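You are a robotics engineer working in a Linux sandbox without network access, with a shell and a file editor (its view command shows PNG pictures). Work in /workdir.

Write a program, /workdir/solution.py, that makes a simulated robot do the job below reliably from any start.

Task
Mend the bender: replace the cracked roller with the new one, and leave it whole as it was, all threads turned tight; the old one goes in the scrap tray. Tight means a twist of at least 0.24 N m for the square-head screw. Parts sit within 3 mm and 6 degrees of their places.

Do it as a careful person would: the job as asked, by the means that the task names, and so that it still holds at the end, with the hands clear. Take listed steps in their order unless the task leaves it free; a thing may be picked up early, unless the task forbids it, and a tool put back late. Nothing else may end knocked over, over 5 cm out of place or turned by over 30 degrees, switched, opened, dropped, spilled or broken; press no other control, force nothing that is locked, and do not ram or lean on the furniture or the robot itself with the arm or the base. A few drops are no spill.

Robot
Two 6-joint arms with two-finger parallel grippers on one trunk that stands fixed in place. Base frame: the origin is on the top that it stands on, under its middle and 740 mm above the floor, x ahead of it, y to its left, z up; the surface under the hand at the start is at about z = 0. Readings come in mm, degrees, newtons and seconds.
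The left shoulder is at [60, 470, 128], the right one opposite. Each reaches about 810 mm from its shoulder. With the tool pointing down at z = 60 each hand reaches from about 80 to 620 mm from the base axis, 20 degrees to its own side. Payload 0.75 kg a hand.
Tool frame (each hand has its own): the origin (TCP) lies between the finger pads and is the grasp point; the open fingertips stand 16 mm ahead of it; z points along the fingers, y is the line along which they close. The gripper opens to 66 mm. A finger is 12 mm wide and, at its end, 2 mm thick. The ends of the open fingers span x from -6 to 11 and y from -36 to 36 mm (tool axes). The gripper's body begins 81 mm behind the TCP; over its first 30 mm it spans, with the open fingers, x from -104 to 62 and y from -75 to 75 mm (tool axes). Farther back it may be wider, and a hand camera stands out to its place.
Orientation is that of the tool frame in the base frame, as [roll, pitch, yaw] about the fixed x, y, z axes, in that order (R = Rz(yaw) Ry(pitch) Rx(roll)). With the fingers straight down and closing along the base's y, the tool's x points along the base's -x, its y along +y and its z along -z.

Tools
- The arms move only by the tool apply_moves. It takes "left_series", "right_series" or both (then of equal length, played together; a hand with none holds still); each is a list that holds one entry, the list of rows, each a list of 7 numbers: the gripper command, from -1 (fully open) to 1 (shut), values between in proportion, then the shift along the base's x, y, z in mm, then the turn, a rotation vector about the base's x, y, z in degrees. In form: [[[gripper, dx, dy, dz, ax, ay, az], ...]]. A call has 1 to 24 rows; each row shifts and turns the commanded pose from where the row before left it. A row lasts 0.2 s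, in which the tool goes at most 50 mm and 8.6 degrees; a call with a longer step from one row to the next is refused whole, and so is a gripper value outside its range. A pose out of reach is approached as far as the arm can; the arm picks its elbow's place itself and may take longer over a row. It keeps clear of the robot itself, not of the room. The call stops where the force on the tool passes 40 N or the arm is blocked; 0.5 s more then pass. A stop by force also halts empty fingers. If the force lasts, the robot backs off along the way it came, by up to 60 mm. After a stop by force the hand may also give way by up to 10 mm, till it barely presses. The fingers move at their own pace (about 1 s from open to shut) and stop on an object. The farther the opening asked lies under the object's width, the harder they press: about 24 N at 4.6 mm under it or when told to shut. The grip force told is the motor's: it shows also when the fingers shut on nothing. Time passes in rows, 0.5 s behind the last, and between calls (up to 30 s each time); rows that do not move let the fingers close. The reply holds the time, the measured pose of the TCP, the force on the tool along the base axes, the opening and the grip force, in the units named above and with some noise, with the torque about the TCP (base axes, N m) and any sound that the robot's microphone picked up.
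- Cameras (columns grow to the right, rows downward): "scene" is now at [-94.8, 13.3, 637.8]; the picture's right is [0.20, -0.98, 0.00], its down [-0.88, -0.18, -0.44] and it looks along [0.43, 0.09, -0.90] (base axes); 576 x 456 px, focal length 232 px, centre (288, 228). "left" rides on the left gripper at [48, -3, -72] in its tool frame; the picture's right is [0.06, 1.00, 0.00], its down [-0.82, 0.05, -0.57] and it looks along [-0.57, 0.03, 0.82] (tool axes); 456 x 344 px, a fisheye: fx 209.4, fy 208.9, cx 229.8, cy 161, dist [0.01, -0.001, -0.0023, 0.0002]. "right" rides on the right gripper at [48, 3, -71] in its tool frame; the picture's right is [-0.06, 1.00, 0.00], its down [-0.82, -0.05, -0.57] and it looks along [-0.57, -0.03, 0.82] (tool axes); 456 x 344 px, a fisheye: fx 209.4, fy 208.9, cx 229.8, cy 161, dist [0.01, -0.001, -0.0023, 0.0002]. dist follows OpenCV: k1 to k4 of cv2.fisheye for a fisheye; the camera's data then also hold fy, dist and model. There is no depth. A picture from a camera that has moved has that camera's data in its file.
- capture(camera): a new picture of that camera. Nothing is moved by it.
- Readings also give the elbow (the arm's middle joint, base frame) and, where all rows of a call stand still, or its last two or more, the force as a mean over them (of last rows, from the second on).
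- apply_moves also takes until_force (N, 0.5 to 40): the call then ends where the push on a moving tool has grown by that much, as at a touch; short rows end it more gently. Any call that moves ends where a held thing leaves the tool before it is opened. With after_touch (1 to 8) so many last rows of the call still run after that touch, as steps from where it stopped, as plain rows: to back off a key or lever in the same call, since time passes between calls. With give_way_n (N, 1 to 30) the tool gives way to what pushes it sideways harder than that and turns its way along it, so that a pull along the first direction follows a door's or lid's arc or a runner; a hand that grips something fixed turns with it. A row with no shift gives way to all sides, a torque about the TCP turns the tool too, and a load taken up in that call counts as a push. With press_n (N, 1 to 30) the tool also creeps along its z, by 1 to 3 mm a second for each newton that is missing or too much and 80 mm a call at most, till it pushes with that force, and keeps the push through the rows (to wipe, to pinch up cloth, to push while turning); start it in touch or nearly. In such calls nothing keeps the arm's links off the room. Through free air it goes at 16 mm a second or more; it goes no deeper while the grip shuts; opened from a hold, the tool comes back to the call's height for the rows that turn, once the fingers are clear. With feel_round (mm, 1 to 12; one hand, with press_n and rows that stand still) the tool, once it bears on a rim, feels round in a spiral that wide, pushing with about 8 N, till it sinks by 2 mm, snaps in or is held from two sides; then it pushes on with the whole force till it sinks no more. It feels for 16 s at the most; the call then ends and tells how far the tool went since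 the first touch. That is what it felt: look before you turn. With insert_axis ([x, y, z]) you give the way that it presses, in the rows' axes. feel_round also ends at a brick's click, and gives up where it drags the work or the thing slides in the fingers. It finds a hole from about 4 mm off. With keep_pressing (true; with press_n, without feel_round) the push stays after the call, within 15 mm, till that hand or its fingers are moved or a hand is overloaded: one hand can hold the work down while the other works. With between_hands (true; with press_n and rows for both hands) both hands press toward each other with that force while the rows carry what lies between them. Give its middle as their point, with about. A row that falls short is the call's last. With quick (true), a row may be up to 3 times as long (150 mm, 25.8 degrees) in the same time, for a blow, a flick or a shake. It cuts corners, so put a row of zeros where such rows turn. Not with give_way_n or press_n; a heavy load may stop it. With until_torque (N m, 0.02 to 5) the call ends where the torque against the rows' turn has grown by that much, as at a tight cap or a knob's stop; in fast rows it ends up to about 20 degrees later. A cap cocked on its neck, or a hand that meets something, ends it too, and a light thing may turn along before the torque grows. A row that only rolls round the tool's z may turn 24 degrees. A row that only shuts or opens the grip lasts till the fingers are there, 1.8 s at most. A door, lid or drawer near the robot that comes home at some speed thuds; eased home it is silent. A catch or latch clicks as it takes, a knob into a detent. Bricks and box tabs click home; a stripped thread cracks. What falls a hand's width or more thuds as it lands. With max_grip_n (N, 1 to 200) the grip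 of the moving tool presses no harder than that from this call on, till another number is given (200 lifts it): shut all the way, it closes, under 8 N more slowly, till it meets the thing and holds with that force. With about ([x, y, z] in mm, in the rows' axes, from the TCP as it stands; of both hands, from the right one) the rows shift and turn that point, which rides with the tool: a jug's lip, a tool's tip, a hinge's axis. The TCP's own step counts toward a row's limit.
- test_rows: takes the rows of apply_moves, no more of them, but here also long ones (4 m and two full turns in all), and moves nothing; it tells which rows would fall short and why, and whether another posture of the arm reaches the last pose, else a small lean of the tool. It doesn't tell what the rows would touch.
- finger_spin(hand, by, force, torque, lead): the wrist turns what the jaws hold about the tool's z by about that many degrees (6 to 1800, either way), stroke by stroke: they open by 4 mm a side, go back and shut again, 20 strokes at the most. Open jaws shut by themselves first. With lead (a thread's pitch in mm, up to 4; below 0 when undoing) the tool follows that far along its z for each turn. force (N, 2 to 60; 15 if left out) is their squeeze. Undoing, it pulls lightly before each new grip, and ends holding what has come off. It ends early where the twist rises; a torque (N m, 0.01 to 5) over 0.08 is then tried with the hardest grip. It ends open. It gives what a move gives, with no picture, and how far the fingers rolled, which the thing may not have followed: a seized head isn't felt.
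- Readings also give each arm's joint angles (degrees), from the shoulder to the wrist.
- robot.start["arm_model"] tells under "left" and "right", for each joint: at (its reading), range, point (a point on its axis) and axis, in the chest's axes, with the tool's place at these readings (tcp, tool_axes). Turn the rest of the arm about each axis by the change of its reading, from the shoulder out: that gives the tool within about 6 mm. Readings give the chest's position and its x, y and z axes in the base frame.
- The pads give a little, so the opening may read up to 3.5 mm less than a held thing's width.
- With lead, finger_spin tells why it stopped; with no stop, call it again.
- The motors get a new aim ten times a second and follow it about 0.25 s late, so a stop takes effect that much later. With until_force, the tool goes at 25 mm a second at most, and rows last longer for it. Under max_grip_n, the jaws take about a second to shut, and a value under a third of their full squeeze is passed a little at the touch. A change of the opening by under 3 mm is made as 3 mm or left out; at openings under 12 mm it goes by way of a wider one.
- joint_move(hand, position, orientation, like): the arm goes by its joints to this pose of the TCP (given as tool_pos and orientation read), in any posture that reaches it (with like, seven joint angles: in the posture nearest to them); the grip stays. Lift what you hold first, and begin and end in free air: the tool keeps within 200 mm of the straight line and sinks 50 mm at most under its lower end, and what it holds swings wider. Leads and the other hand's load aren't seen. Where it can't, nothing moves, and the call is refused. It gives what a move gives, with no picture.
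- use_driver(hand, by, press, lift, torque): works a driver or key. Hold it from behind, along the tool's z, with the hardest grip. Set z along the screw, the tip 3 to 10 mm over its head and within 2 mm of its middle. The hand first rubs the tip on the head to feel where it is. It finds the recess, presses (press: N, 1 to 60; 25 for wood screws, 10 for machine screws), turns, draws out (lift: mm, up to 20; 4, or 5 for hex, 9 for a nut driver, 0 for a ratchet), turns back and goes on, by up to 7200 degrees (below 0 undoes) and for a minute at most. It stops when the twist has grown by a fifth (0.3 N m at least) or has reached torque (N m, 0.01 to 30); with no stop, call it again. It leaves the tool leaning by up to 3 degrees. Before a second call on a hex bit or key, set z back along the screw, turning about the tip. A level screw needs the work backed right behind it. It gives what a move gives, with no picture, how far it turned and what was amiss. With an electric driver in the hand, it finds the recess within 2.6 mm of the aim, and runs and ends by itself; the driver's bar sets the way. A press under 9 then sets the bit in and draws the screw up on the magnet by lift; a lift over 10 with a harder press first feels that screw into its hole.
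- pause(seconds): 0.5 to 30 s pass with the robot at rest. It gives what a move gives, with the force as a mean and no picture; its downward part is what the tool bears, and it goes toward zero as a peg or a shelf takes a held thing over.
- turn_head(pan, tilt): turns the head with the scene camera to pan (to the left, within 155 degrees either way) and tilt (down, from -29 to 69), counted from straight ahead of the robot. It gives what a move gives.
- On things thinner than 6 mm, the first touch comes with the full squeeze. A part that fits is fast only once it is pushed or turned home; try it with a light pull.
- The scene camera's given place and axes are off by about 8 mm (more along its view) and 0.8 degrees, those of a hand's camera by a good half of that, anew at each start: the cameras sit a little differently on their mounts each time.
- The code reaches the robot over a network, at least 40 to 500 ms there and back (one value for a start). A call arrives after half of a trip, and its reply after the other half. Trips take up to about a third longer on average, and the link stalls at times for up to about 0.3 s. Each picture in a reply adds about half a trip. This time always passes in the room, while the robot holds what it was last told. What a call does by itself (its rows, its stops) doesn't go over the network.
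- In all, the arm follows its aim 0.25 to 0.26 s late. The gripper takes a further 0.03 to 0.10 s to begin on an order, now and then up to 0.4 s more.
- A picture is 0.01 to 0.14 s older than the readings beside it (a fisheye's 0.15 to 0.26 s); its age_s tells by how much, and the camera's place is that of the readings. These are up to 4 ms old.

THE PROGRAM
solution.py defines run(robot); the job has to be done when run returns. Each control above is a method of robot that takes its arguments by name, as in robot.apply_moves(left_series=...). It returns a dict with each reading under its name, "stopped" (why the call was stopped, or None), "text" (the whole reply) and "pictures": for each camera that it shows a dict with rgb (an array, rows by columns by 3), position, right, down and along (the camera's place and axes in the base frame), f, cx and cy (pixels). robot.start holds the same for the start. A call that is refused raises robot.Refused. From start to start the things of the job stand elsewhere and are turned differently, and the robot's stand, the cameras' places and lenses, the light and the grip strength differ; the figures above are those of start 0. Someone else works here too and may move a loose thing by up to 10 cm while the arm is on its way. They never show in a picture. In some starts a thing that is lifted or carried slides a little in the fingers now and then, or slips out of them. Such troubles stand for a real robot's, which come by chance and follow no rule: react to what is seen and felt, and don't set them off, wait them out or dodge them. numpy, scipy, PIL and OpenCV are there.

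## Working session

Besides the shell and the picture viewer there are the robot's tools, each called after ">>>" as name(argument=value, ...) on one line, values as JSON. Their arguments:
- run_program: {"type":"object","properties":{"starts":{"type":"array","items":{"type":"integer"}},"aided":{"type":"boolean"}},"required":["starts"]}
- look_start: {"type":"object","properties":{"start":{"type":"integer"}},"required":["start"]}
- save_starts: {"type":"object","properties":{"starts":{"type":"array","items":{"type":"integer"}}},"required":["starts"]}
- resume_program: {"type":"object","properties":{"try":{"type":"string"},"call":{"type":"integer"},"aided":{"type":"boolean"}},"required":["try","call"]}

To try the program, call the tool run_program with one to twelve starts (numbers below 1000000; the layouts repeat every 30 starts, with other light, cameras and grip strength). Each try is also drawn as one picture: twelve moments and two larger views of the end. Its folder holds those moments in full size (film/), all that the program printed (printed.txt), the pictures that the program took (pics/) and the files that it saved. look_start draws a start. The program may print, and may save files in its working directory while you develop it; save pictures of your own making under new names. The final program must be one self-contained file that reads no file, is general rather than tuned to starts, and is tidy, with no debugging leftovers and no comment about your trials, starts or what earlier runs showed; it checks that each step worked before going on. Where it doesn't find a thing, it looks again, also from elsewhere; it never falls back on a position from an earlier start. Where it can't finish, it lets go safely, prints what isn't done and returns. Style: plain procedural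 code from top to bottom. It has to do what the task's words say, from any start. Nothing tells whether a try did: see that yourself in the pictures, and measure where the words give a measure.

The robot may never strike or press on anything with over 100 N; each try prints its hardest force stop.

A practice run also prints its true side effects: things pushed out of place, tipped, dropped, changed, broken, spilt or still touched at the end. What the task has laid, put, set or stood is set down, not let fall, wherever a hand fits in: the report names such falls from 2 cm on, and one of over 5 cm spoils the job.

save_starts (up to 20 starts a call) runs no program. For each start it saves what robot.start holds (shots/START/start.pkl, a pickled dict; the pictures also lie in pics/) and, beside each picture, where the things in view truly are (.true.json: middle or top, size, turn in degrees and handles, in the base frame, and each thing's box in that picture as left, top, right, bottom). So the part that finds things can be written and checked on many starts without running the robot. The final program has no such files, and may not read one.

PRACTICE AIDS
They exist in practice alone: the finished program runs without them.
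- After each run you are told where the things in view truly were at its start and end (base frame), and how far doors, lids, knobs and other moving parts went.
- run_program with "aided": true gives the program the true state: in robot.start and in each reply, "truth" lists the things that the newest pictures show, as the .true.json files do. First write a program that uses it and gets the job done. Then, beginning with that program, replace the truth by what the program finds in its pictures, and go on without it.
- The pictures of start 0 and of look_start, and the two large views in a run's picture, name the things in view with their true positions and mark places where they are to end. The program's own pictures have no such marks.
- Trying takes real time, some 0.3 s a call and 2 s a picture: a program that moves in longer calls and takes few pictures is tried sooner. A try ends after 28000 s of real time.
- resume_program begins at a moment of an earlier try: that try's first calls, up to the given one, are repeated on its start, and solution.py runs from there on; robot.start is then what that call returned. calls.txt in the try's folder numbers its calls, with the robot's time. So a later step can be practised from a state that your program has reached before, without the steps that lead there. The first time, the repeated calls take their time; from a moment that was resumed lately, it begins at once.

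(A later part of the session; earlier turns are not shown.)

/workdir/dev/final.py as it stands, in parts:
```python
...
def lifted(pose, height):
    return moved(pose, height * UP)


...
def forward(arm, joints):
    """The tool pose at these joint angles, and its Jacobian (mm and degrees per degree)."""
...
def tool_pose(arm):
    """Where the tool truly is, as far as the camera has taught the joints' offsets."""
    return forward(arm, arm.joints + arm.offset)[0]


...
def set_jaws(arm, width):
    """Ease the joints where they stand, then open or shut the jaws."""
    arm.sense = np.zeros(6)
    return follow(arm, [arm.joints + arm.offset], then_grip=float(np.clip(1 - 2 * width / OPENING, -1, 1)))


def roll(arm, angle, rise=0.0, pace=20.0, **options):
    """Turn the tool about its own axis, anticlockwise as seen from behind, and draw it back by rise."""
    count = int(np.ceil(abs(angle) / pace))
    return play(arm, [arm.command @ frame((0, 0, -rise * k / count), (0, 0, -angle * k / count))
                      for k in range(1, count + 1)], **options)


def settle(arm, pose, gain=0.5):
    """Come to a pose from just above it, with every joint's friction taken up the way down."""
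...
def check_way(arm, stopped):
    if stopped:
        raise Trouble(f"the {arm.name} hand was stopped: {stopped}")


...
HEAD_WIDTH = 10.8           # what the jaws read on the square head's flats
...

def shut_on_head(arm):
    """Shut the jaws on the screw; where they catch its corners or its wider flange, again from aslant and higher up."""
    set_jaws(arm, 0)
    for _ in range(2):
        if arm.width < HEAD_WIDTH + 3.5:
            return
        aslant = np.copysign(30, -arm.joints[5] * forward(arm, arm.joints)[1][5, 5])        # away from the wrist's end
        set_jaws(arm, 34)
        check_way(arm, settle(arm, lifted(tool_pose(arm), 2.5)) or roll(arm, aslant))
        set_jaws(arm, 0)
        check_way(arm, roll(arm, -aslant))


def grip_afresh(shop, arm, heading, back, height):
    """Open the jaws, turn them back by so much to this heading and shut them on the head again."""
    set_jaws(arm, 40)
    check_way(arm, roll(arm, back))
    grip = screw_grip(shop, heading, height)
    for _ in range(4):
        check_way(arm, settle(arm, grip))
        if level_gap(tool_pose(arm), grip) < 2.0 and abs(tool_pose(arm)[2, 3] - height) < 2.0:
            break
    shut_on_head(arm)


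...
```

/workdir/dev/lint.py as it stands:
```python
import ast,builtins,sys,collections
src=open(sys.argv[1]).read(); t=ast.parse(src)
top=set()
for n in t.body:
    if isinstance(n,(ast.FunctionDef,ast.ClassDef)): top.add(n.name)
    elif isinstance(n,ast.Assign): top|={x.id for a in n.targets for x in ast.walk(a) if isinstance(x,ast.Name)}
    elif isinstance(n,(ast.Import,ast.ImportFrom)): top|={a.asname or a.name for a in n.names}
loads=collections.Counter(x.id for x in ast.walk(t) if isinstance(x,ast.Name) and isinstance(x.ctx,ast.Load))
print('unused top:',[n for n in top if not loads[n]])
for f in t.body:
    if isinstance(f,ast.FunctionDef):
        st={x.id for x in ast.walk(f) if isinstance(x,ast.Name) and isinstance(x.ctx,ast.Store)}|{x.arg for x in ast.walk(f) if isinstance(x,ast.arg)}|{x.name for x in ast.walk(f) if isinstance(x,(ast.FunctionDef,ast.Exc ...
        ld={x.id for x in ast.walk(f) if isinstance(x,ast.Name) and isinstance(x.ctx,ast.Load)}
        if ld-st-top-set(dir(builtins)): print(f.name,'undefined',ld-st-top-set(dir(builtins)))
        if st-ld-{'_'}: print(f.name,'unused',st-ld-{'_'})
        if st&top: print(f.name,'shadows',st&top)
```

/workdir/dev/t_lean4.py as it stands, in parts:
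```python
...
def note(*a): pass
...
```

```bash
cd /workdir && for s in 2027 321 322 323; do echo == $s; grep -E "CORNER|regripped|flange| in | undo |TROUBLE|STOP" runs/068_start$s/log.txt | cut -c1-200; done
```

```text
== 2027
#31 45s undo 270.0 [right [257.2  -7.   78.9] z[-0.3  0.4] h-1 F[-1.  4. -1.] M-0.05 w10.9]
#32 46s CORNER -48
#36 55s flange [right [259.5 -10.1  79.2] z[-0.1 -0.1] h89 F[2. 3. 0.] M0.01 w15.7]
#41 61s regripped [right [259.3 -11.4  80.2] z[-0.3 -0.4] h89 F[-0. -2.  4.] M0.00 w10.9]
#42 65s undo 492.16735468023194 [right [258.1  -7.1  82.2] z[0.  0.4] h-2 F[ 2.  7. -4.] M-0.02 w10.9]
#43 66s CORNER -41
#47 74s flange [right [259.3  -9.7  78.7] z[-0.1 -0.2] h89 F[ 0. -1. -0.] M-0.03 w15.7]
#52 80s regripped [right [259.5  -9.7  78.9] z[-0.4 -0.6] h89 F[-0. -1. -0.] M0.02 w10.9]
#53 84s undo 720.7799371842525 [right [257.1  -6.8  79.8] z[-0.6  0. ] h-3 F[1. 5. 2.] M-0.05 w10.9]
#54 85s CORNER -42
#58 93s flange [right [259.4  -9.9  80.7] z[ 0.1 -0.1] h89 F[2. 2. 0.] M0.00 w15.7]
#63 100s regripped [right [259.5 -11.7  80.7] z[-0.  -0.5] h89 F[ 0. -1.  3.] M0.04 w10.9]
#64 104s undo 949.0009153853136 [right [257.7  -7.1  83. ] z[-0.1  0.5] h-2 F[3. 7. 0.] M-0.04 w10.9]
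#65 105s CORNER -48
#69 113s flange [right [259.2  -9.8  81.1] z[ 0.3 -0.1] h89 F[ 0. -0.  0.] M0.01 w15.4]
#74 119s regripped [right [259.5 -10.5  82.9] z[-0.2 -0.2] h89 F[2. 1. 5.] M-0.01 w10.9]
#75 123s undo 1170.7491455699255 [right [257.3  -7.2  84.4] z[-0.1  0.4] h-2 F[3. 9. 5.] M-0.03 w10.9]
#76 124s CORNER -45
#80 132s flange [right [259.3  -8.8  81.8] z[0.1 0. ] h89 F[ 1.  3. -0.] M-0.02 w15.7]
#85 139s regripped [right [259.6 -10.3  84.4] z[-0.4 -0.2] h90 F[0. 1. 5.] M0.04 w10.9]
#86 142s undo 1395.883480870512 [right [257.7  -7.2  85.9] z[-0.2  0.4] h-1 F[2. 6. 1.] M0.00 w10.9]
#87 144s CORNER -43
#91 152s flange [right [259.2 -10.8  83.2] z[ 0.  -0.2] h89 F[4. 3. 0.] M-0.02 w15.7]
#96 158s regripped [right [259.4 -13.7  84. ] z[-0.3 -0.8] h89 F[-1. -2.  0.] M0.02 w10.9]
#97 162s undo 1622.7484476417542 [right [257.9  -7.3  86.4] z[-0.1  0.5] h-2 F[ 1.  6. -3.] M0.00 w10.9]
#98 163s CORNER -42
#102 171s flange [right [259.3  -8.5  81.9] z[ 0.  -0.4] h89 F[ 2.  2. -1.] M0.00 w15.7]
#107 178s regripped [right [259.6  -9.8  80.3] z[-0.2 -0.5] h89 F[4. 6. 6.] M0.04 w10.9]
#108 181s undo 1850.8699448350926 [right [257.2  -7.2  81.1] z[-0.6 -0.3] h-2 F[ 2.  2. -0.] M0.01 w10.9]
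#287 420s in 0 [right [260.6 -11.1  81.6] z[ 0.  -0.6] h90 F[-0. -4.  2.] M0.06 w10.9] None
#288 421s CORNER 49
#292 429s flange [right [258.7  -8.4  82.4] z[-0.2  0.1] h-1 F[-1. -2. -0.] M0.01 w15.4]
#297 436s regripped [right [257.6  -8.3  82.2] z[-0.5  0. ] h-1 F[-0. -1.  0.] M0.00 w10.9]
#298 442s in 270 [right [260.7 -10.9  81.5] z[-0.3 -0.6] h90 F[-0.  0.  0.] M0.00 w10.9] None
#299 443s CORNER 47
#304 453s flange [right [258.1  -8.3  80.8] z[-0.1 -0.1] h-0 F[-2. -3.  0.] M-0.01 w15.7]
#309 460s regripped [right [256.1  -8.3  79.4] z[-0.3 -0.1] h-1 F[0. 1. 5.] M-0.05 w10.9]
#310 466s in 540 [right [260.7 -12.2  79.4] z[ 0.  -0.9] h90 F[ 0. -6. -0.] M0.00 w10.9] None
#311 467s CORNER 45
#315 475s flange [right [259.5  -8.2  80.9] z[-0.1 -0.1] h-0 F[-0.  1.  0.] M-0.02 w15.7]
#320 482s regripped [right [258.3  -8.2  82.8] z[-0.2 -0.3] h-1 F[ 0. -2.  1.] M-0.07 w10.9]
#321 487s in 810 [right [260.7 -10.5  82.3] z[ 0.3 -0.9] h90 F[-1. -4. -0.] M0.02 w10.9] None
#322 489s CORNER 41
#326 497s flange [right [258.3  -8.1  80.4] z[-0.1 -0.1] h-0 F[-0.  2.  0.] M0.01 w15.4]
#331 503s regripped [right [256.4  -8.3  82.5] z[-0.2 -0.2] h-1 F[-2. -3.  0.] M-0.01 w10.9]
#332 509s in 1080 [right [260.6 -11.4  82. ] z[ 0.2 -0.9] h90 F[ 1. -2.  2.] M0.05 w10.9] None
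#333 511s CORNER 42
#337 518s flange [right [257.4  -8.3  78.4] z[0.1 0. ] h-0 F[ 2.  5. -0.] M0.06 w15.7]
#342 525s regripped [right [254.6  -8.5  79.2] z[-0.5 -0.3] h-0 F[0. 0. 1.] M-0.02 w10.9]
#343 532s in 1350 [right [260.8 -11.6  79.2] z[ 0.1 -1. ] h91 F[ 1. -5.  0.] M0.00 w10.9] None
#344 533s CORNER 46
#348 541s flange [right [256.2  -8.6  78.8] z[-0.2  0.1] h-0 F[0. 5. 1.] M0.04 w15.0]
#353 548s regripped [right [256.7  -8.5  80. ] z[-0.2  0. ] h0 F[4. 9. 0.] M0.01 w10.9]
#354 554s in 1620 [right [260.6  -9.6  81.5] z[ 0.2 -0.3] h91 F[6. 8. 0.] M0.00 w10.9] None
#355 555s CORNER 47
#359 563s regripped [right [254.3  -8.2  78.1] z[-0.4 -0.3] h-0 F[-1.  2.  0.] M0.04 w10.9]
#360 569s STOP apply_moves stopped in row 20 (right hand): the torque grew by the amount asked; the commanded pose is now the measured one
#360 569s in 1890 [right [263.7  -9.9  78.7] z[ 0.8 -0.3] h152 F[ 1. -0. -0.] M-0.30 w11.2] stopped in row 20 (right hand): the torque grew by the amount asked; the commanded pose is now the measured 
== 321
#32 53s undo 270.0 [left [309.5  49.4  79.6] z[-0.1  0.5] h-90 F[-0.  3.  2.] M0.00 w10.9]
#33 54s CORNER -44
#37 62s flange [left [307.   48.   76.9] z[ 0.  -0.3] h0 F[ 2. -6. -0.] M0.01 w15.7]
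#42 70s regripped [left [304.4  48.   79.5] z[-0.3 -0.1] h1 F[-1.  2.  6.] M0.07 w10.9]
#43 73s undo 495.9640440740631 [left [309.4  51.8  81.4] z[-0.1  0.5] h-90 F[-2.  6.  3.] M-0.06 w10.9]
#44 75s CORNER -48
#50 87s flange [left [307.5  48.   80. ] z[-0.2  0.1] h1 F[-1.  1.  0.] M0.00 w15.4]
#55 95s regripped [left [305.3  47.8  79.2] z[-0.6  0.1] h1 F[ 2. -4.  5.] M0.05 w10.9]
#56 98s undo 717.4811478564152 [left [309.4  50.9  80.9] z[-0.6  0.6] h-90 F[1. 2. 3.] M-0.06 w10.9]
#57 100s CORNER -43
#62 110s flange [left [306.2  48.   79.8] z[-0.3  0.1] h0 F[-2.  2. -0.] M0.03 w15.7]
#67 118s regripped [left [304.   48.   81.2] z[-1.2  0.1] h0 F[-2.  4. -0.] M0.03 w10.9]
#68 121s undo 944.1642906471466 [left [309.7  51.3  83.1] z[-0.8  0.6] h-91 F[ 3. -1.  6.] M-0.01 w10.9]
#69 123s CORNER -46
#73 131s flange [left [306.7  48.3  81.6] z[-0.3  0.1] h0 F[ 2. -4. -0.] M-0.01 w15.7]
#78 138s regripped [left [304.5  47.9  84.3] z[-0.5 -0. ] h0 F[-1.  2. -0.] M0.03 w10.9]
#79 142s undo 1168.5079758986508 [left [309.4  49.5  86.4] z[-0.2 -0. ] h-91 F[ 5. -5.  5.] M-0.03 w10.9]
#80 143s CORNER -48
#84 151s flange [left [307.9  48.1  80.6] z[-0.1 -0.1] h0 F[-1.  2.  1.] M0.05 w15.7]
#89 159s regripped [left [305.8  47.9  82.4] z[-0.2  0.3] h1 F[-1.  3.  2.] M0.04 w10.9]
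#90 163s undo 1390.4728538297857 [left [309.3  51.   84.1] z[-0.4  0.7] h-90 F[-0.  4.  4.] M-0.05 w10.9]
#91 164s CORNER -45
#95 173s flange [left [308.4  47.9  82.9] z[0.1 0.3] h0 F[-0.  1.  0.] M-0.04 w15.7]
#100 180s regripped [left [305.2  47.8  83.2] z[-0.3  0.8] h1 F[-2.  6.  0.] M0.07 w10.9]
#101 184s undo 1615.7691745535835 [left [309.4  51.   84.8] z[-0.3  0.9] h-90 F[ 2. -1.  7.] M-0.05 w10.9]
#102 185s CORNER -47
#106 193s flange [left [307.6  47.9  83.3] z[-0.2 -0. ] h1 F[ 1. -2.  0.] M-0.01 w15.7]
#111 200s regripped [left [305.9  47.9  84.6] z[-0.2  0.2] h1 F[-1.  4.  1.] M0.04 w10.9]
#112 204s undo 1838.9272934058718 [left [309.5  50.4  85.5] z[-0.2  0.1] h-90 F[0. 4. 6.] M-0.01 w10.9]
#316 516s in 0 [left [306.5  46.7  80.6] z[ 0.3 -0.3] h1 F[-1.  1.  5.] M0.04 w10.9] None
#317 517s CORNER 48
#321 525s flange [left [308.2  47.5  82.4] z[-0.   0.1] h-89 F[ 1. -5.  0.] M-0.03 w15.4]
#326 533s regripped [left [308.   49.3  85.5] z[-0.3  0.1] h-89 F[-1.  2.  0.] M-0.01 w10.9]
#327 538s in 270 [left [306.1  46.5  85.6] z[-0. -0.] h2 F[ 0.  1. -1.] M-0.01 w10.9] None
#328 540s CORNER 48
#332 548s flange [left [307.8  48.   80.7] z[ 0.1 -0. ] h-89 F[-1.  1. -0.] M-0.03 w15.4]
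#337 556s regripped [left [308.   46.1  80.8] z[-0.4 -0.2] h-90 F[ 6. -6.  2.] M-0.02 w10.9]
#338 561s in 540 [left [308.5  46.6  80.4] z[-0.2 -0. ] h2 F[ 3. -3. -2.] M0.00 w10.9] None
#339 562s CORNER 42
#343 571s flange [left [308.1  48.9  81.7] z[-0.1 -0. ] h-90 F[-1.  1. -1.] M-0.04 w15.7]
#348 578s regripped [left [308.   48.6  83.5] z[-0.5 -0.1] h-90 F[ 2. -2.  1.] M-0.03 w10.9]
#349 583s in 810 [left [307.1  46.7  83.2] z[-0.3 -0.3] h1 F[ 3. -5. -0.] M0.03 w10.9] None
#350 585s CORNER 47
#354 593s flange [left [308.   50.   80.1] z[-0.4 -0.1] h-89 F[ 1. -3.  1.] M0.01 w15.7]
#359 600s regripped [left [308.1  50.9  81.7] z[-0.7 -0. ] h-90 F[ 2. -1.  4.] M-0.03 w10.9]
#360 607s in 1080 [left [307.9  46.8  82.8] z[-0.4 -0.7] h2 F[  8. -12.  -0.] M0.04 w10.9] None
#361 608s CORNER 47
#365 617s flange [left [307.9  48.5  80.9] z[-0.1  0.3] h-90 F[-1.  2.  0.] M-0.01 w15.7]
#370 624s regripped [left [307.9  51.7  80.2] z[-0.3  0.7] h-89 F[ 2. -1.  0.] M-0.05 w10.9]
#371 632s in 1350 [left [308.4  46.5  81.9] z[-0. -0.] h1 F[  7. -15.  -2.] M0.04 w10.9] None
#372 633s CORNER 44
#376 641s flange [left [307.9  48.9  78.9] z[-0.2  0.1] h-89 F[-1.  2. -1.] M-0.02 w15.7]
#381 649s regripped [left [308.2  50.3  80.1] z[-0.8  0.4] h-89 F[ 4. -2.  3.] M-0.04 w10.9]
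#382 655s in 1620 [left [307.9  46.6  81. ] z[-0.6 -0.3] h2 F[ 5. -8.  0.] M0.03 w10.9] None
#383 656s CORNER 42
#387 665s flange [left [307.8  50.5  78.2] z[0.1 0.6] h-89 F[ 0.  2. -1.] M0.00 w15.4]
#392 672s regripped [left [308.1  53.2  80.1] z[-0.8  1. ] h-89 F[ 0.  1. -0.] M-0.02 w10.9]
#393 675s STOP apply_moves stopped in row 6 (left hand): the torque grew by the amount asked; the commanded pose is now the measured one
#393 675s in 1890 [left [313.4  50.5  80.8] z[ 0.2 -0. ] h-144 F[-3.  4. -0.] M-0.05 w10.9] stopped in row 6 (left hand): the torque grew by the amount asked; the commanded pose is now the measured on
== 322
#32 51s undo 270.0 [left [253.9  96.2  78.7] z[0.  0.4] h-89 F[-1.  2. -2.] M-0.04 w10.8]
#33 52s CORNER -43
#37 60s flange [left [252.   94.8  79.1] z[-0.1 -0. ] h1 F[-0. -1. -0.] M0.03 w15.5]
#42 67s regripped [left [250.8  94.8  80.3] z[-0.4 -0. ] h1 F[-2.  2.  3.] M0.05 w10.8]
#43 71s undo 496.70588220025786 [left [253.7  97.6  81.1] z[-0.4  0.4] h-90 F[-2.  2.  4.] M-0.08 w10.8]
#44 72s CORNER -45
#48 80s flange [left [251.9  94.8  79.6] z[ 0.1 -0.1] h1 F[-2.  2.  0.] M0.01 w15.5]
#53 87s regripped [left [250.7  94.8  81.6] z[-0.  0.] h1 F[ 2. -1.  7.] M0.04 w10.8]
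#54 91s undo 721.6893047722322 [left [253.4  97.   82.5] z[0.1 0.3] h-90 F[-0.  2.  1.] M-0.02 w10.8]
#55 92s CORNER -47
#59 100s flange [left [251.9  94.9  80.7] z[-0.   0.1] h1 F[-1.  1. -0.] M0.01 w15.5]
#64 108s regripped [left [251.3  94.8  82.3] z[-0.1  0.2] h1 F[ 1. -2. -0.] M0.05 w10.8]
#65 111s undo 944.7672659555386 [left [253.5  96.7  83.3] z[-0.1  0.4] h-90 F[0. 0. 3.] M-0.01 w10.8]
#66 112s CORNER -47
#70 121s flange [left [250.6  94.7  81.7] z[0.1 0. ] h1 F[ 0. -1.  0.] M-0.04 w15.5]
#75 128s regripped [left [248.9  94.7  83.1] z[-0.2 -0. ] h2 F[-1.  3.  4.] M0.07 w10.8]
#76 131s undo 1168.1375953807321 [left [253.7  98.2  84.2] z[-0.1  0.4] h-90 F[0. 4. 8.] M-0.06 w10.8]
#77 133s CORNER -48
#81 141s flange [left [251.4  94.9  81.9] z[-0.1  0. ] h1 F[-0.  0. -0.] M-0.02 w15.5]
#86 148s regripped [left [250.9  94.7  84.4] z[-0.3 -0. ] h2 F[-0. -2.  5.] M0.04 w10.8]
#87 152s undo 1390.1022001075848 [left [253.7  97.2  85.1] z[-0.1  0.4] h-90 F[1. 1. 2.] M0.00 w10.8]
#88 153s CORNER -43
#92 161s flange [left [251.6  94.7  83.3] z[ 0.2 -0.1] h1 F[ 1. -1.  1.] M-0.02 w15.5]
#97 169s regripped [left [248.8  94.6  85.1] z[-0.3  0.1] h1 F[-1.  4.  0.] M0.05 w10.8]
#98 172s undo 1617.363067413212 [left [253.5  98.5  85.9] z[0.  0.7] h-90 F[-2.  9.  7.] M-0.04 w10.8]
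#99 174s CORNER -48
#103 182s flange [left [251.5  94.7  82.8] z[-0.2  0.1] h1 F[-1.  2. -0.] M0.01 w15.5]
#108 189s regripped [left [249.6  94.7  84.3] z[-0.6  0.4] h1 F[-1.  3.  4.] M0.08 w10.8]
#109 193s undo 1839.2283019044019 [left [253.9  97.8  85.1] z[-0.5  0.7] h-90 F[0. 5. 5.] M-0.03 w10.8]
#327 510s in 0 [left [249.8  92.9  80.9] z[ 0.1 -0.5] h1 F[-2. -0.  6.] M0.03 w10.8] None
#328 511s CORNER 44
#332 519s flange [left [252.3  95.2  82.1] z[0.1 0. ] h-89 F[-0.  1. -1.] M0.01 w15.5]
#337 527s regripped [left [252.6  97.   84.1] z[-0.1  0.2] h-89 F[0. 2. 6.] M-0.03 w10.8]
#338 533s in 270 [left [249.7  93.1  84.1] z[-0.3 -0.4] h2 F[-0. -4.  1.] M0.05 w10.8] None
#339 534s CORNER 48
#343 542s flange [left [252.3  95.2  81.4] z[-0.   0.1] h-89 F[-0. -1. -0.] M0.03 w15.5]
#348 550s regripped [left [252.5  96.3  83.4] z[-0.1  0.4] h-89 F[ 1. -0.  1.] M-0.02 w10.8]
#349 555s in 540 [left [250.3  92.9  83.5] z[-0.2 -0.2] h1 F[ 3. -5. -0.] M0.03 w10.8] None
#350 557s CORNER 46
#354 565s flange [left [252.4  97.5  80.4] z[0.1 0.3] h-89 F[ 1. -0.  0.] M0.02 w15.5]
#359 572s regripped [left [252.4  99.   82.2] z[-0.1  0.9] h-89 F[ 1. -1.  0.] M-0.01 w10.8]
#360 575s STOP apply_moves stopped in row 6 (left hand): the torque grew by the amount asked; the commanded pose is now the measured one
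#360 575s in 810 [left [257.2  96.9  82.1] z[0.8 0.2] h-140 F[-1.  3.  3.] M-0.03 w10.8] stopped in row 6 (left hand): the torque grew by the amount asked; the commanded pose is now the measured one
#375 598s flange [left [250.8  95.2  77.6] z[-0.  0.] h1 F[-1.  3.  0.] M0.03 w15.5]
#381 609s undo 841.1460844773044 [left [253.4  98.7  78.2] z[0.2 0.9] h-89 F[-1.  5.  8.] M-0.04 w10.8]
#382 611s CORNER -47
#386 619s flange [left [252.1  95.2  80. ] z[0.1 0.3] h1 F[-1.  2.  0.] M-0.02 w15.5]
#391 626s regripped [left [250.9  95.1  81. ] z[-0.1  0.4] h2 F[-0.  0. -0.] M0.04 w10.8]
#392 630s undo 1063.7977703142146 [left [253.7  97.4  81.7] z[0.  0.9] h-90 F[-0.  3.  6.] M-0.03 w10.8]
#393 631s CORNER -44
#397 639s flange [left [251.3  95.2  80.8] z[ 0.1 -0. ] h1 F[ 1. -0.  0.] M-0.03 w15.5]
#402 646s regripped [left [249.   95.3  82.5] z[-0.2  0.3] h1 F[-2.  2. -1.] M0.06 w10.8]
#403 650s undo 1289.5509299938242 [left [253.8  98.5  83.5] z[0.  0.8] h-90 F[2. 4. 5.] M-0.02 w10.8]
#404 651s CORNER -45
#408 660s flange [left [251.1  95.2  82.4] z[-0.1  0.4] h1 F[-1.  1. -1.] M0.00 w15.5]
#413 667s regripped [left [249.8  95.3  83.5] z[-0.4  0.3] h1 F[-1.  1.  0.] M0.09 w10.8]
#414 670s undo 1514.616212563274 [left [253.5  98.2  84. ] z[-0.4  0.7] h-89 F[0. 4. 1.] M-0.01 w10.8]
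#415 672s CORNER -45
#419 680s flange [left [251.8  95.2  81.5] z[0.1 0.1] h1 F[-1. -0.  1.] M0.01 w15.5]
#424 687s regripped [left [250.3  95.4  83.9] z[-0.3  0.2] h1 F[0. 1. 2.] M0.02 w10.8]
#425 691s undo 1739.7176731987593 [left [253.5  97.7  84.3] z[-0.1  0.6] h-90 F[-0.  4.  6.] M-0.03 w10.8]
#426 692s CORNER -44
#430 700s flange [left [251.7  95.2  83.1] z[-0.1  0.3] h1 F[-0.  1. -0.] M0.01 w15.5]
#435 708s regripped [left [249.9  95.   84.8] z[-0.4  0.5] h1 F[ 0. -0.  1.] M0.04 w10.8]
#436 712s undo 1966.1669506405462 [left [253.5  98.1  84.9] z[-0.3  0.7] h-89 F[1. 4. 2.] M-0.02 w10.8]
#475 776s in 0 [left [251.1  93.   82.1] z[ 0.2 -0.4] h1 F[0. 0. 6.] M0.07 w10.8] None
#476 777s CORNER 45
#480 786s flange [left [252.3  96.4  82.4] z[0.2 0. ] h-89 F[0. 1. 1.] M0.03 w15.5]
#485 793s regripped [left [252.4  96.5  84.9] z[0.  0.1] h-89 F[0. 0. 2.] M0.00 w10.8]
#486 800s in 270 [left [250.8  93.2  85.3] z[ 0.1 -0.3] h2 F[ 1. -2.  0.] M0.02 w10.8] None
#487 801s CORNER 43
#491 809s flange [left [252.7  95.8  82.2] z[0.  0.2] h-89 F[-1.  2. -1.] M0.06 w15.5]
#496 817s regripped [left [252.7  96.8  85. ] z[-0.5  0.6] h-89 F[1. 1. 5.] M-0.03 w10.8]
#497 823s in 540 [left [250.3  93.   85.2] z[-0.4  0.1] h2 F[ 1. -4.  0.] M0.01 w10.8] None
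#498 824s CORNER 42
#502 832s flange [left [252.5  97.3  80.7] z[-0.1  0.2] h-89 F[ 2. -2.  0.] M-0.02 w15.5]
#507 840s regripped [left [252.6  99.3  82.9] z[-0.3  0.8] h-88 F[1. 1. 3.] M-0.06 w10.8]
#508 846s in 810 [left [250.6  93.3  84.3] z[-0.2 -0.2] h2 F[ 3. -8.  1.] M0.03 w10.8] None
#509 848s CORNER 41
#513 856s flange [left [252.7  96.3  80.3] z[0.1 0.2] h-89 F[ 0.  1. -0.] M0.02 w15.5]
#518 863s regripped [left [252.5  96.9  81.9] z[-0.1  0.3] h-89 F[ 0. -0.  2.] M0.00 w10.8]
#519 869s in 1080 [left [250.2  92.9  82.4] z[-0.1 -0.2] h2 F[ 1. -4.  0.] M0.03 w10.8] None
#520 871s CORNER 41
#524 879s flange [left [252.5  96.3  79.5] z[-0.   0.3] h-89 F[-0.  4. -1.] M0.02 w15.5]
#529 886s regripped [left [252.5  98.1  82.8] z[-0.2  1. ] h-89 F[ 0. -1. -0.] M0.01 w10.8]
#530 893s in 1350 [left [249.8  92.9  83.4] z[-0.3  0.1] h2 F[ 1. -9.  4.] M0.03 w10.8] None
#531 894s CORNER 48
#535 903s flange [left [252.6  97.6  78.8] z[-0.   0.3] h-89 F[ 4. -5. -0.] M0.02 w15.1]
#540 910s regripped [left [252.7  99.1  80.6] z[-0.   0.8] h-89 F[ 1. -2.  1.] M-0.06 w10.8]
#541 914s STOP apply_moves stopped in row 6 (left hand): the torque grew by the amount asked; the commanded pose is now the measured one
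#541 914s in 1620 [left [257.8  96.5  80.6] z[ 0.8 -0. ] h-145 F[-1.  2.  1.] M-0.07 w10.8] stopped in row 6 (left hand): the torque grew by the amount asked; the commanded pose is now the measured on
== 323
#32 49s undo 270.0 [left [258.7 102.5  79.5] z[-0.2  0.6] h-92 F[-1.  5.  5.] M-0.06 w10.9]
#33 51s CORNER -48
#37 59s flange [left [255.7 102.   77.9] z[-0.3  0.1] h-1 F[-1.  0.  0.] M-0.01 w15.6]
#42 66s regripped [left [253.7 101.9  80.2] z[-0.6  0.3] h-1 F[-2.  2.  0.] M0.04 w10.9]
#43 69s undo 492.06442538538806 [left [258.6 105.3  82.3] z[-0.4  0.9] h-92 F[1. 4. 7.] M-0.02 w10.9]
#44 70s CORNER -47
#48 79s flange [left [257.  102.   80.9] z[-0.4  0.2] h-1 F[-2.  4. -4.] M0.00 w15.6]
#53 86s regripped [left [256.9 102.   82. ] z[-0.5  0.3] h-1 F[ 1. -3.  0.] M0.09 w10.9]
#54 89s undo 714.838424116512 [left [259.  103.8  83.2] z[-0.4  0.6] h-92 F[ 2. -1.  2.] M-0.03 w10.9]
#55 90s CORNER -43
#59 99s flange [left [256.7 102.4  80.8] z[-0.3 -0. ] h-1 F[ 3. -6.  0.] M-0.04 w15.6]
#64 106s regripped [left [255.4 101.9  82.8] z[-0.6  0.4] h-0 F[-1.  1.  5.] M0.09 w10.9]
#65 109s undo 942.0821134845011 [left [258.8 105.   83.7] z[-0.4  0.9] h-92 F[1. 3. 7.] M-0.06 w10.9]
#66 111s CORNER -48
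#71 121s flange [left [256.8 102.1  82.4] z[-0.1  0.2] h-1 F[-2.  0.  0.] M-0.03 w15.6]
#76 128s regripped [left [256.  102.   84.1] z[-0.2  0.3] h-1 F[ 0.  0. -0.] M0.03 w10.9]
#77 131s undo 1163.9675427350471 [left [258.7 104.5  84.6] z[0.  0.6] h-92 F[0. 1. 8.] M-0.03 w10.9]
#78 132s CORNER -48
#82 141s flange [left [256.8 102.2  80.8] z[-0.2  0.3] h-1 F[ 1.  0. -0.] M-0.01 w15.6]
#87 148s regripped [left [255.  101.9  81.8] z[-0.2  0.5] h-1 F[-0.  1.  4.] M0.08 w10.9]
#88 151s undo 1385.795329869268 [left [258.8 105.1  82.9] z[-0.2  1. ] h-92 F[ 3. -1.  2.] M-0.05 w10.9]
#89 152s CORNER -49
#93 161s flange [left [255.2 102.3  83.4] z[ 0.2 -0.1] h-1 F[ 2. -2. -0.] M-0.01 w15.5]
#98 168s regripped [left [254.2 102.1  84.9] z[-0.1  0.2] h-1 F[-0.  0. -1.] M0.01 w10.9]
#99 171s undo 1607.1590081406262 [left [259.  105.2  86.4] z[0.  0.5] h-92 F[2. 6. 8.] M0.00 w10.9]
#100 172s CORNER -42
#104 181s flange [left [257.4 101.9  82.5] z[-0.1  0.4] h-1 F[-2.  4. -0.] M0.03 w15.6]
#109 188s regripped [left [255.7 101.6  84.2] z[-0.7  0.9] h-1 F[-0. -2. -1.] M0.01 w10.9]
#110 191s undo 1835.129937769466 [left [258.9 104.1  85.5] z[-0.7  1.1] h-92 F[-0.  3.  5.] M-0.03 w10.9]
#319 485s in 0 [left [255.4  99.9  81.9] z[-0.3  0.1] h-0 F[-2.  2. 14.] M0.03 w10.9] None
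#320 486s CORNER 45
#324 494s flange [left [258.  104.1  83.4] z[-0.5  0.6] h-91 F[-1.  1.  1.] M0.00 w15.6]
#329 501s regripped [left [258.1 105.1  88.9] z[-0.6  1.4] h-91 F[-2.  2.  5.] M-0.04 w10.9]
#330 504s STOP apply_moves stopped in row 10 (left hand): the held thing left the tool; the commanded pose is now the measured one
#330 504s in 270 [left [257.5 103.   91.5] z[-0.6  0.9] h165 F[ 0. -0. -1.] M0.02 w0.0] stopped in row 10 (left hand): the held thing left the tool; the commanded pose is now the measured one
#330 504s TROUBLE the left jaws stand at 0.0 mm instead of 10.8 mm ['run_screw_in:219', 'check_grip:13']
#370 568s in 0 [left [255.9 100.4  81.1] z[-0.3 -0.2] h-0 F[-3. -0.  9.] M0.05 w10.9] None
#371 570s CORNER 42
#375 578s flange [left [257.9 103.   83. ] z[-0.1  0.1] h-91 F[-0. -2.  0.] M-0.01 w15.6]
#380 585s regripped [left [258.3 106.9  86. ] z[-0.5  0.9] h-91 F[-1.  4.  8.] M-0.05 w10.9]
#381 591s in 270 [left [255.3 100.4  86.2] z[-0.5 -0.3] h0 F[-0. -7.  0.] M0.02 w10.9] None
#382 592s CORNER 42
#387 602s flange [left [258.2 104.   82. ] z[-0.   0.3] h-91 F[ 1. -1.  0.] M-0.02 w15.6]
#392 609s regripped [left [257.9 107.4  86. ] z[-0.1  1.2] h-91 F[0. 2. 6.] M-0.07 w10.9]
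#393 618s in 540 [left [264.3 101.6  86.7] z[ 1.1 -0.5] h1 F[ 11. -13.  -3.] M0.13 w10.9] None
#394 619s CORNER 45
#398 627s flange [left [258.2 102.   81.3] z[-0.1  0.4] h-91 F[-1.  2.  0.] M0.00 w15.5]
#403 634s regripped [left [258.3 102.3  81.2] z[-0.4  0.6] h-90 F[-0.  1.  5.] M-0.02 w10.9]
#404 639s in 810 [left [256.2 100.2  80.6] z[-0.4  0.2] h1 F[ 0. -4.  0.] M0.04 w10.9] None
#405 640s CORNER 47
#410 651s flange [left [258.1 104.4  79.1] z[0.2 0.6] h-91 F[0. 1. 1.] M-0.01 w15.5]
#415 658s regripped [left [258.1 106.2  80.9] z[-0.1  1.1] h-90 F[0. 1. 2.] M-0.02 w10.9]
#416 665s in 1080 [left [258.4 100.6  81.8] z[ 0.4 -0.1] h0 F[  6. -14.  -2.] M-0.03 w11.0] None
#417 666s CORNER 47
#421 674s flange [left [257.9 104.   79.2] z[0.3 0.4] h-91 F[ 2. -1.  0.] M0.00 w15.3]
#426 682s regripped [left [258.2 104.9  81. ] z[0.1 0.3] h-91 F[ 0. -1.  1.] M-0.01 w10.9]
#427 688s in 1350 [left [256.8 100.6  82.7] z[ 0.2 -0.5] h0 F[ 1. -6.  0.] M0.03 w10.9] None
#428 690s CORNER 41
#432 698s flange [left [258.1 104.1  78.1] z[-0.   0.2] h-91 F[ 0. -0. -0.] M-0.02 w15.6]
#437 705s regripped [left [258.2 106.5  80.2] z[-0.3  1. ] h-91 F[0. 2. 0.] M-0.03 w10.9]
#438 709s STOP apply_moves stopped in row 10 (left hand): the torque grew by the amount asked; the commanded pose is now the measured one
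#438 709s in 1620 [left [262.7  99.2  80.7] z[ 0.7 -1.2] h164 F[0. 1. 1.] M-0.13 w11.0] stopped in row 10 (left hand): the torque grew by the amount asked; the commanded pose is now the measured one
```

```bash
cd /workdir && python3 - <<'E'
s=open('src/g_job.py').read()
a=s.index('def shut_on_head'); b=s.index('def grip_afresh')
s=s[:a]+'''def shut_on_head(arm):
    """Shut the jaws on the screw; where they catch its corners or its wider flange, square it and shut them higher up."""
    grip = tool_pose(arm)
    set_jaws(arm, 0)
    for rise in (1.0, 3.0, 5.0):
        if arm.width < HEAD_WIDTH + 3.5:
            return
        note('flange', arm)
        aslant = np.copysign(30, -arm.joints[5] * forward(arm, arm.joints)[1][5, 5])        # away from the wrist's end
        for width, angle in ((34, aslant), (0, -aslant)):
            set_jaws(arm, width)
            check_way(arm, roll(arm, angle))
        set_jaws(arm, 34)
        check_way(arm, settle(arm, lifted(grip, rise)))
        set_jaws(arm, 0)


'''+s[b:]
open('src/g_job.py','w').write(s)
E
python3 dev/build.py; python3 dev/lint.py dev/final.py
```

```text
1667 lines; longest 135
unused top: ['run']
roller_outline unused {'eye'}
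```

>>> run_program(starts=[321,322,323], aided=true)

```text
start 321: the program ran to its end; ended at 742 s after 442 calls; force stops 0; side effects: none; picture: runs/069_start321/film.png
truly, at the start (base frame, mm): new roller middle [286.0, -247.0, 11.0], turned 102.0 degrees; bending lever middle [305.0, -50.0, 32.0], turned -90.0 degrees; cover disc middle [305.0, 45.0, 51.0], turned -90.0 degrees; square-head screw middle [305.0, 45.0, 55.0], turned -90.0 degrees; cracked roller middle [305.0, 45.0, 23.0], turned -90.0 degrees; bender scrap top [254.0, 267.0, 4.0], turned -128.0 degrees; box key middle [403.0, -253.0, 63.0], turned -115.0 degrees; scrap tray middle [254.0, 267.0, 18.0], turned -128.0 degrees; key stand middle [403.0, -253.0, 14.0], turned -115.0 degrees; leaflet middle [567.0, 72.0, 133.0], turned -103.0 degrees
truly, at the end (base frame, mm): new roller middle [305.0, 46.0, 23.0], turned 178.0 degrees; bending lever middle [304.0, -50.0, 32.0], turned -90.0 degrees; cover disc middle [305.0, 46.0, 51.0], turned -91.0 degrees; square-head screw middle [305.0, 45.0, 55.0], turned -14.0 degrees; cracked roller middle [262.0, 270.0, 15.0], turned -116.0 degrees; bender scrap top [254.0, 267.0, 4.0], turned -128.0 degrees; scrap tray middle [254.0, 267.0, 18.0], turned -128.0 degrees; box key middle [403.0, -253.0, 63.0], turned -115.0 degrees; key stand middle [403.0, -253.0, 14.0], turned -115.0 degrees
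The screw was twisted with 0.46 N m.

start 322: the program ran to its end; ended at 800 s after 507 calls; force stops 0; side effects: none; picture: runs/069_start322/film.png
truly, at the start (base frame, mm): new roller middle [315.0, -331.0, 11.0], turned 42.0 degrees; bending lever middle [255.0, 0.0, 32.0], turned -90.0 degrees; cover disc middle [255.0, 95.0, 51.0], turned -90.0 degrees; square-head screw middle [255.0, 95.0, 55.0], turned -90.0 degrees; cracked roller middle [255.0, 95.0, 23.0], turned -90.0 degrees; bender scrap top [233.0, 330.0, 4.0], turned -98.0 degrees; box key middle [240.0, -205.0, 63.0], turned -76.0 degrees; scrap tray middle [233.0, 330.0, 18.0], turned -98.0 degrees; key stand middle [240.0, -205.0, 14.0], turned -76.0 degrees; leaflet middle [543.0, 109.0, 133.0], turned -78.0 degrees
truly, at the end (base frame, mm): new roller middle [255.0, 95.0, 23.0], turned -76.0 degrees; bending lever middle [254.0, 0.0, 32.0], turned -90.0 degrees; cover disc middle [255.0, 94.0, 51.0], turned -90.0 degrees; square-head screw middle [255.0, 95.0, 55.0], turned -17.0 degrees; cracked roller middle [236.0, 335.0, 15.0], turned -100.0 degrees; bender scrap top [233.0, 330.0, 4.0], turned -98.0 degrees; scrap tray middle [233.0, 330.0, 18.0], turned -98.0 degrees; box key middle [240.0, -205.0, 63.0], turned -76.0 degrees; key stand middle [240.0, -205.0, 14.0], turned -76.0 degrees; leaflet middle [543.0, 109.0, 133.0], turned -78.0 degrees
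The screw was twisted with 0.03 N m.
The screw was twisted with 0.47 N m.

start 323: the program ran to its end; ended at 902 s after 606 calls; force stops 0; side effects: none; picture: runs/069_start323/film.png
truly, at the start (base frame, mm): new roller middle [159.0, -275.0, 11.0], turned 111.0 degrees; bending lever middle [255.0, 0.0, 32.0], turned -90.0 degrees; cover disc middle [255.0, 95.0, 51.0], turned -90.0 degrees; square-head screw middle [255.0, 95.0, 55.0], turned -90.0 degrees; cracked roller middle [255.0, 95.0, 23.0], turned -90.0 degrees; bender scrap top [278.0, 319.0, 4.0], turned -112.0 degrees; box key middle [331.0, -208.0, 63.0], turned -77.0 degrees; scrap tray middle [278.0, 319.0, 18.0], turned -112.0 degrees; key stand middle [331.0, -208.0, 14.0], turned -77.0 degrees; leaflet middle [539.0, 83.0, 133.0], turned -99.0 degrees
truly, at the end (base frame, mm): new roller middle [255.0, 95.0, 23.0], turned 129.0 degrees; bending lever middle [254.0, 0.0, 32.0], turned -90.0 degrees; cover disc middle [255.0, 96.0, 51.0], turned -91.0 degrees; square-head screw middle [255.0, 95.0, 55.0], turned -29.0 degrees; cracked roller middle [294.0, 318.0, 15.0], turned -70.0 degrees; bender scrap top [278.0, 319.0, 4.0], turned -112.0 degrees; scrap tray middle [278.0, 319.0, 18.0], turned -112.0 degrees; box key middle [331.0, -208.0, 63.0], turned -77.0 degrees; key stand middle [331.0, -208.0, 14.0], turned -77.0 degrees
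The screw was twisted with 0.08 N m.
The screw was twisted with 0.07 N m.
The screw was twisted with 0.09 N m.
The screw was twisted with 0.40 N m.
```

```bash
cd /workdir && for s in 321 322 323; do echo == $s; grep -E "regripped|TROUBLE|STOP" runs/069_start$s/log.txt | cut -c1-130; grep -c flange runs/069_start$s/log.txt; done
```

```text
== 321
#43 71s regripped [left [307.4  48.3  78.2] z[ 0.1 -0.1] h0 F[ 4. -9.  1.] M0.00 w10.9]
#56 94s regripped [left [308.3  48.3  81.1] z[ 0.  -0.2] h1 F[ 2. -5.  3.] M-0.02 w10.9]
#69 118s regripped [left [306.3  48.3  81.7] z[ 0.1 -0.1] h0 F[ 1. -4. -0.] M-0.02 w10.9]
#82 142s regripped [left [306.7  48.2  81.7] z[0.1 0.1] h0 F[ 1. -2. -1.] M0.00 w10.9]
#95 165s regripped [left [306.5  47.9  81.1] z[-0.2  0.5] h1 F[ 2. -1. -0.] M-0.03 w10.9]
#109 191s regripped [left [305.9  48.2  82. ] z[-0.2  0.4] h0 F[-1. -0. -0.] M0.03 w10.9]
#122 214s regripped [left [305.3  48.1  86. ] z[ 0.  -0.3] h0 F[-2.  1. -1.] M-0.01 w10.9]
#331 531s regripped [left [307.6  48.6  80.3] z[ 0.1 -0.2] h-90 F[-3.  4. -0.] M0.03 w10.9]
#345 559s regripped [left [307.7  49.9  82.7] z[-0.3 -0.3] h-89 F[ 1. -6.  0.] M0.01 w10.9]
#358 585s regripped [left [307.8  49.8  82.4] z[-0.1 -0.2] h-90 F[0. 0. 0.] M-0.01 w10.9]
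#371 610s regripped [left [307.6  48.1  79.3] z[-0.1  0. ] h-90 F[-1.  0. -0.] M-0.03 w10.9]
#384 636s regripped [left [307.7  48.7  81.7] z[-0.3  0.4] h-90 F[-1.  2. -0.] M0.03 w10.9]
#397 662s regripped [left [307.6  52.   81.4] z[0.1 0.4] h-89 F[-2.  3. -1.] M-0.03 w10.9]
#410 688s regripped [left [307.7  53.2  80.7] z[-0.3  0.8] h-89 F[-2.  4. -2.] M0.03 w10.9]
#411 694s STOP apply_moves stopped in row 18 (left hand): the torque grew by the amount asked; the commanded pose is now the measu
14
== 322
#43 68s regripped [left [252.6  94.8  79.7] z[-0.1  0.3] h1 F[ 1. -1.  0.] M-0.03 w10.8]
#56 92s regripped [left [252.   94.8  81.5] z[0.1 0.2] h1 F[-0.  0.  0.] M0.01 w10.8]
#69 115s regripped [left [251.   94.7  82.3] z[-0.1 -0.3] h1 F[ 1. -0. -0.] M0.01 w10.8]
#82 138s regripped [left [251.7  94.7  82.9] z[-0.2  0. ] h1 F[-1. -0. -0.] M0.02 w10.8]
#95 162s regripped [left [252.   94.9  83.1] z[ 0.  -0.1] h1 F[ 1. -0. -0.] M0.07 w10.8]
#108 186s regripped [left [252.1  94.8  83.2] z[-0.3  0.2] h1 F[-0. -1. -0.] M0.03 w10.8]
#121 209s regripped [left [252.6  94.7  85.6] z[0.  0.2] h1 F[-1.  2. -0.] M-0.01 w10.8]
#353 548s regripped [left [252.7  96.5  84.8] z[ 0.2 -0.3] h-89 F[0. 1. 0.] M0.00 w10.8]
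#366 574s regripped [left [252.5  95.1  83.1] z[0.2 0. ] h-89 F[ 0.  0. -0.] M0.02 w10.8]
#379 599s regripped [left [252.7  96.7  81.7] z[0.1 0.1] h-89 F[-1.  1.  0.] M0.00 w10.8]
#392 626s regripped [left [252.5  96.2  81.5] z[0.2 0.1] h-89 F[-1.  2.  0.] M0.02 w10.8]
#405 651s regripped [left [252.9  95.9  81.4] z[-0.3  0.4] h-89 F[ 1. -3. -0.] M0.06 w10.8]
#418 677s regripped [left [253.   98.4  81.3] z[-0.5  0.7] h-89 F[ 1. -2. -0.] M0.02 w10.8]
#431 704s regripped [left [252.7 100.1  80.6] z[-0.1  1.2] h-89 F[1. 3. 0.] M0.05 w10.8]
#432 706s STOP apply_moves stopped in row 5 (left hand): the torque grew by the amount asked; the commanded pose is now the measur
14
== 323
#50 77s regripped [left [256.6 102.2  81.1] z[-0.3  0.2] h-1 F[-1.  2.  0.] M-0.01 w10.9]
#63 100s regripped [left [255.2 102.2  80.2] z[-0.1  0. ] h-1 F[-0.  2.  0.] M0.01 w10.9]
#76 123s regripped [left [256. 102.  80.] z[0.  0.1] h-1 F[-2.  2. -1.] M0.00 w10.9]
#89 146s regripped [left [258.1 102.   83.8] z[-0.2  0.4] h-1 F[-1.  2. -1.] M-0.02 w10.9]
#103 171s regripped [left [254.2 102.2  80.9] z[-0.3  0.2] h-1 F[-0. -0. -2.] M-0.03 w10.9]
#116 194s regripped [left [257.8 102.1  85.3] z[-0.1  0.1] h-1 F[ 0. -0. -0.] M-0.01 w10.9]
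#129 217s regripped [left [257.2 102.2  83.3] z[-0.2  0.2] h-1 F[-1.  2. -0.] M-0.03 w10.9]
#383 571s regripped [left [257.6 104.4  84.3] z[0.  0.2] h-91 F[ 1. -3.  0.] M-0.03 w10.9]
#397 598s regripped [left [258.  102.2  82. ] z[0.2 0. ] h-91 F[0. 2. 0.] M-0.02 w10.9]
#410 623s regripped [left [257.9 102.7  81.6] z[-0.3  0.2] h-91 F[ 0.  1. -0.] M0.00 w10.9]
#423 648s regripped [left [257.7 104.2  81.3] z[-0.1  0.5] h-91 F[-2.  0.  0.] M0.03 w10.9]
#436 674s regripped [left [257.8 106.8  81.4] z[-0.4  0.9] h-91 F[ 1. -3.  0.] M0.02 w10.9]
#452 706s regripped [left [257.9 106.   78.8] z[-0.6  1.3] h-91 F[1. 0. 0.] M0.04 w11.0]
#465 733s regripped [left [257.7 108.8  81. ] z[-0.5  1.4] h-91 F[ 4. -4.  2.] M-0.01 w11.0]
#466 734s STOP apply_moves stopped in row 4 (left hand): the torque grew by the amount asked; the commanded pose is now the measur
14
```

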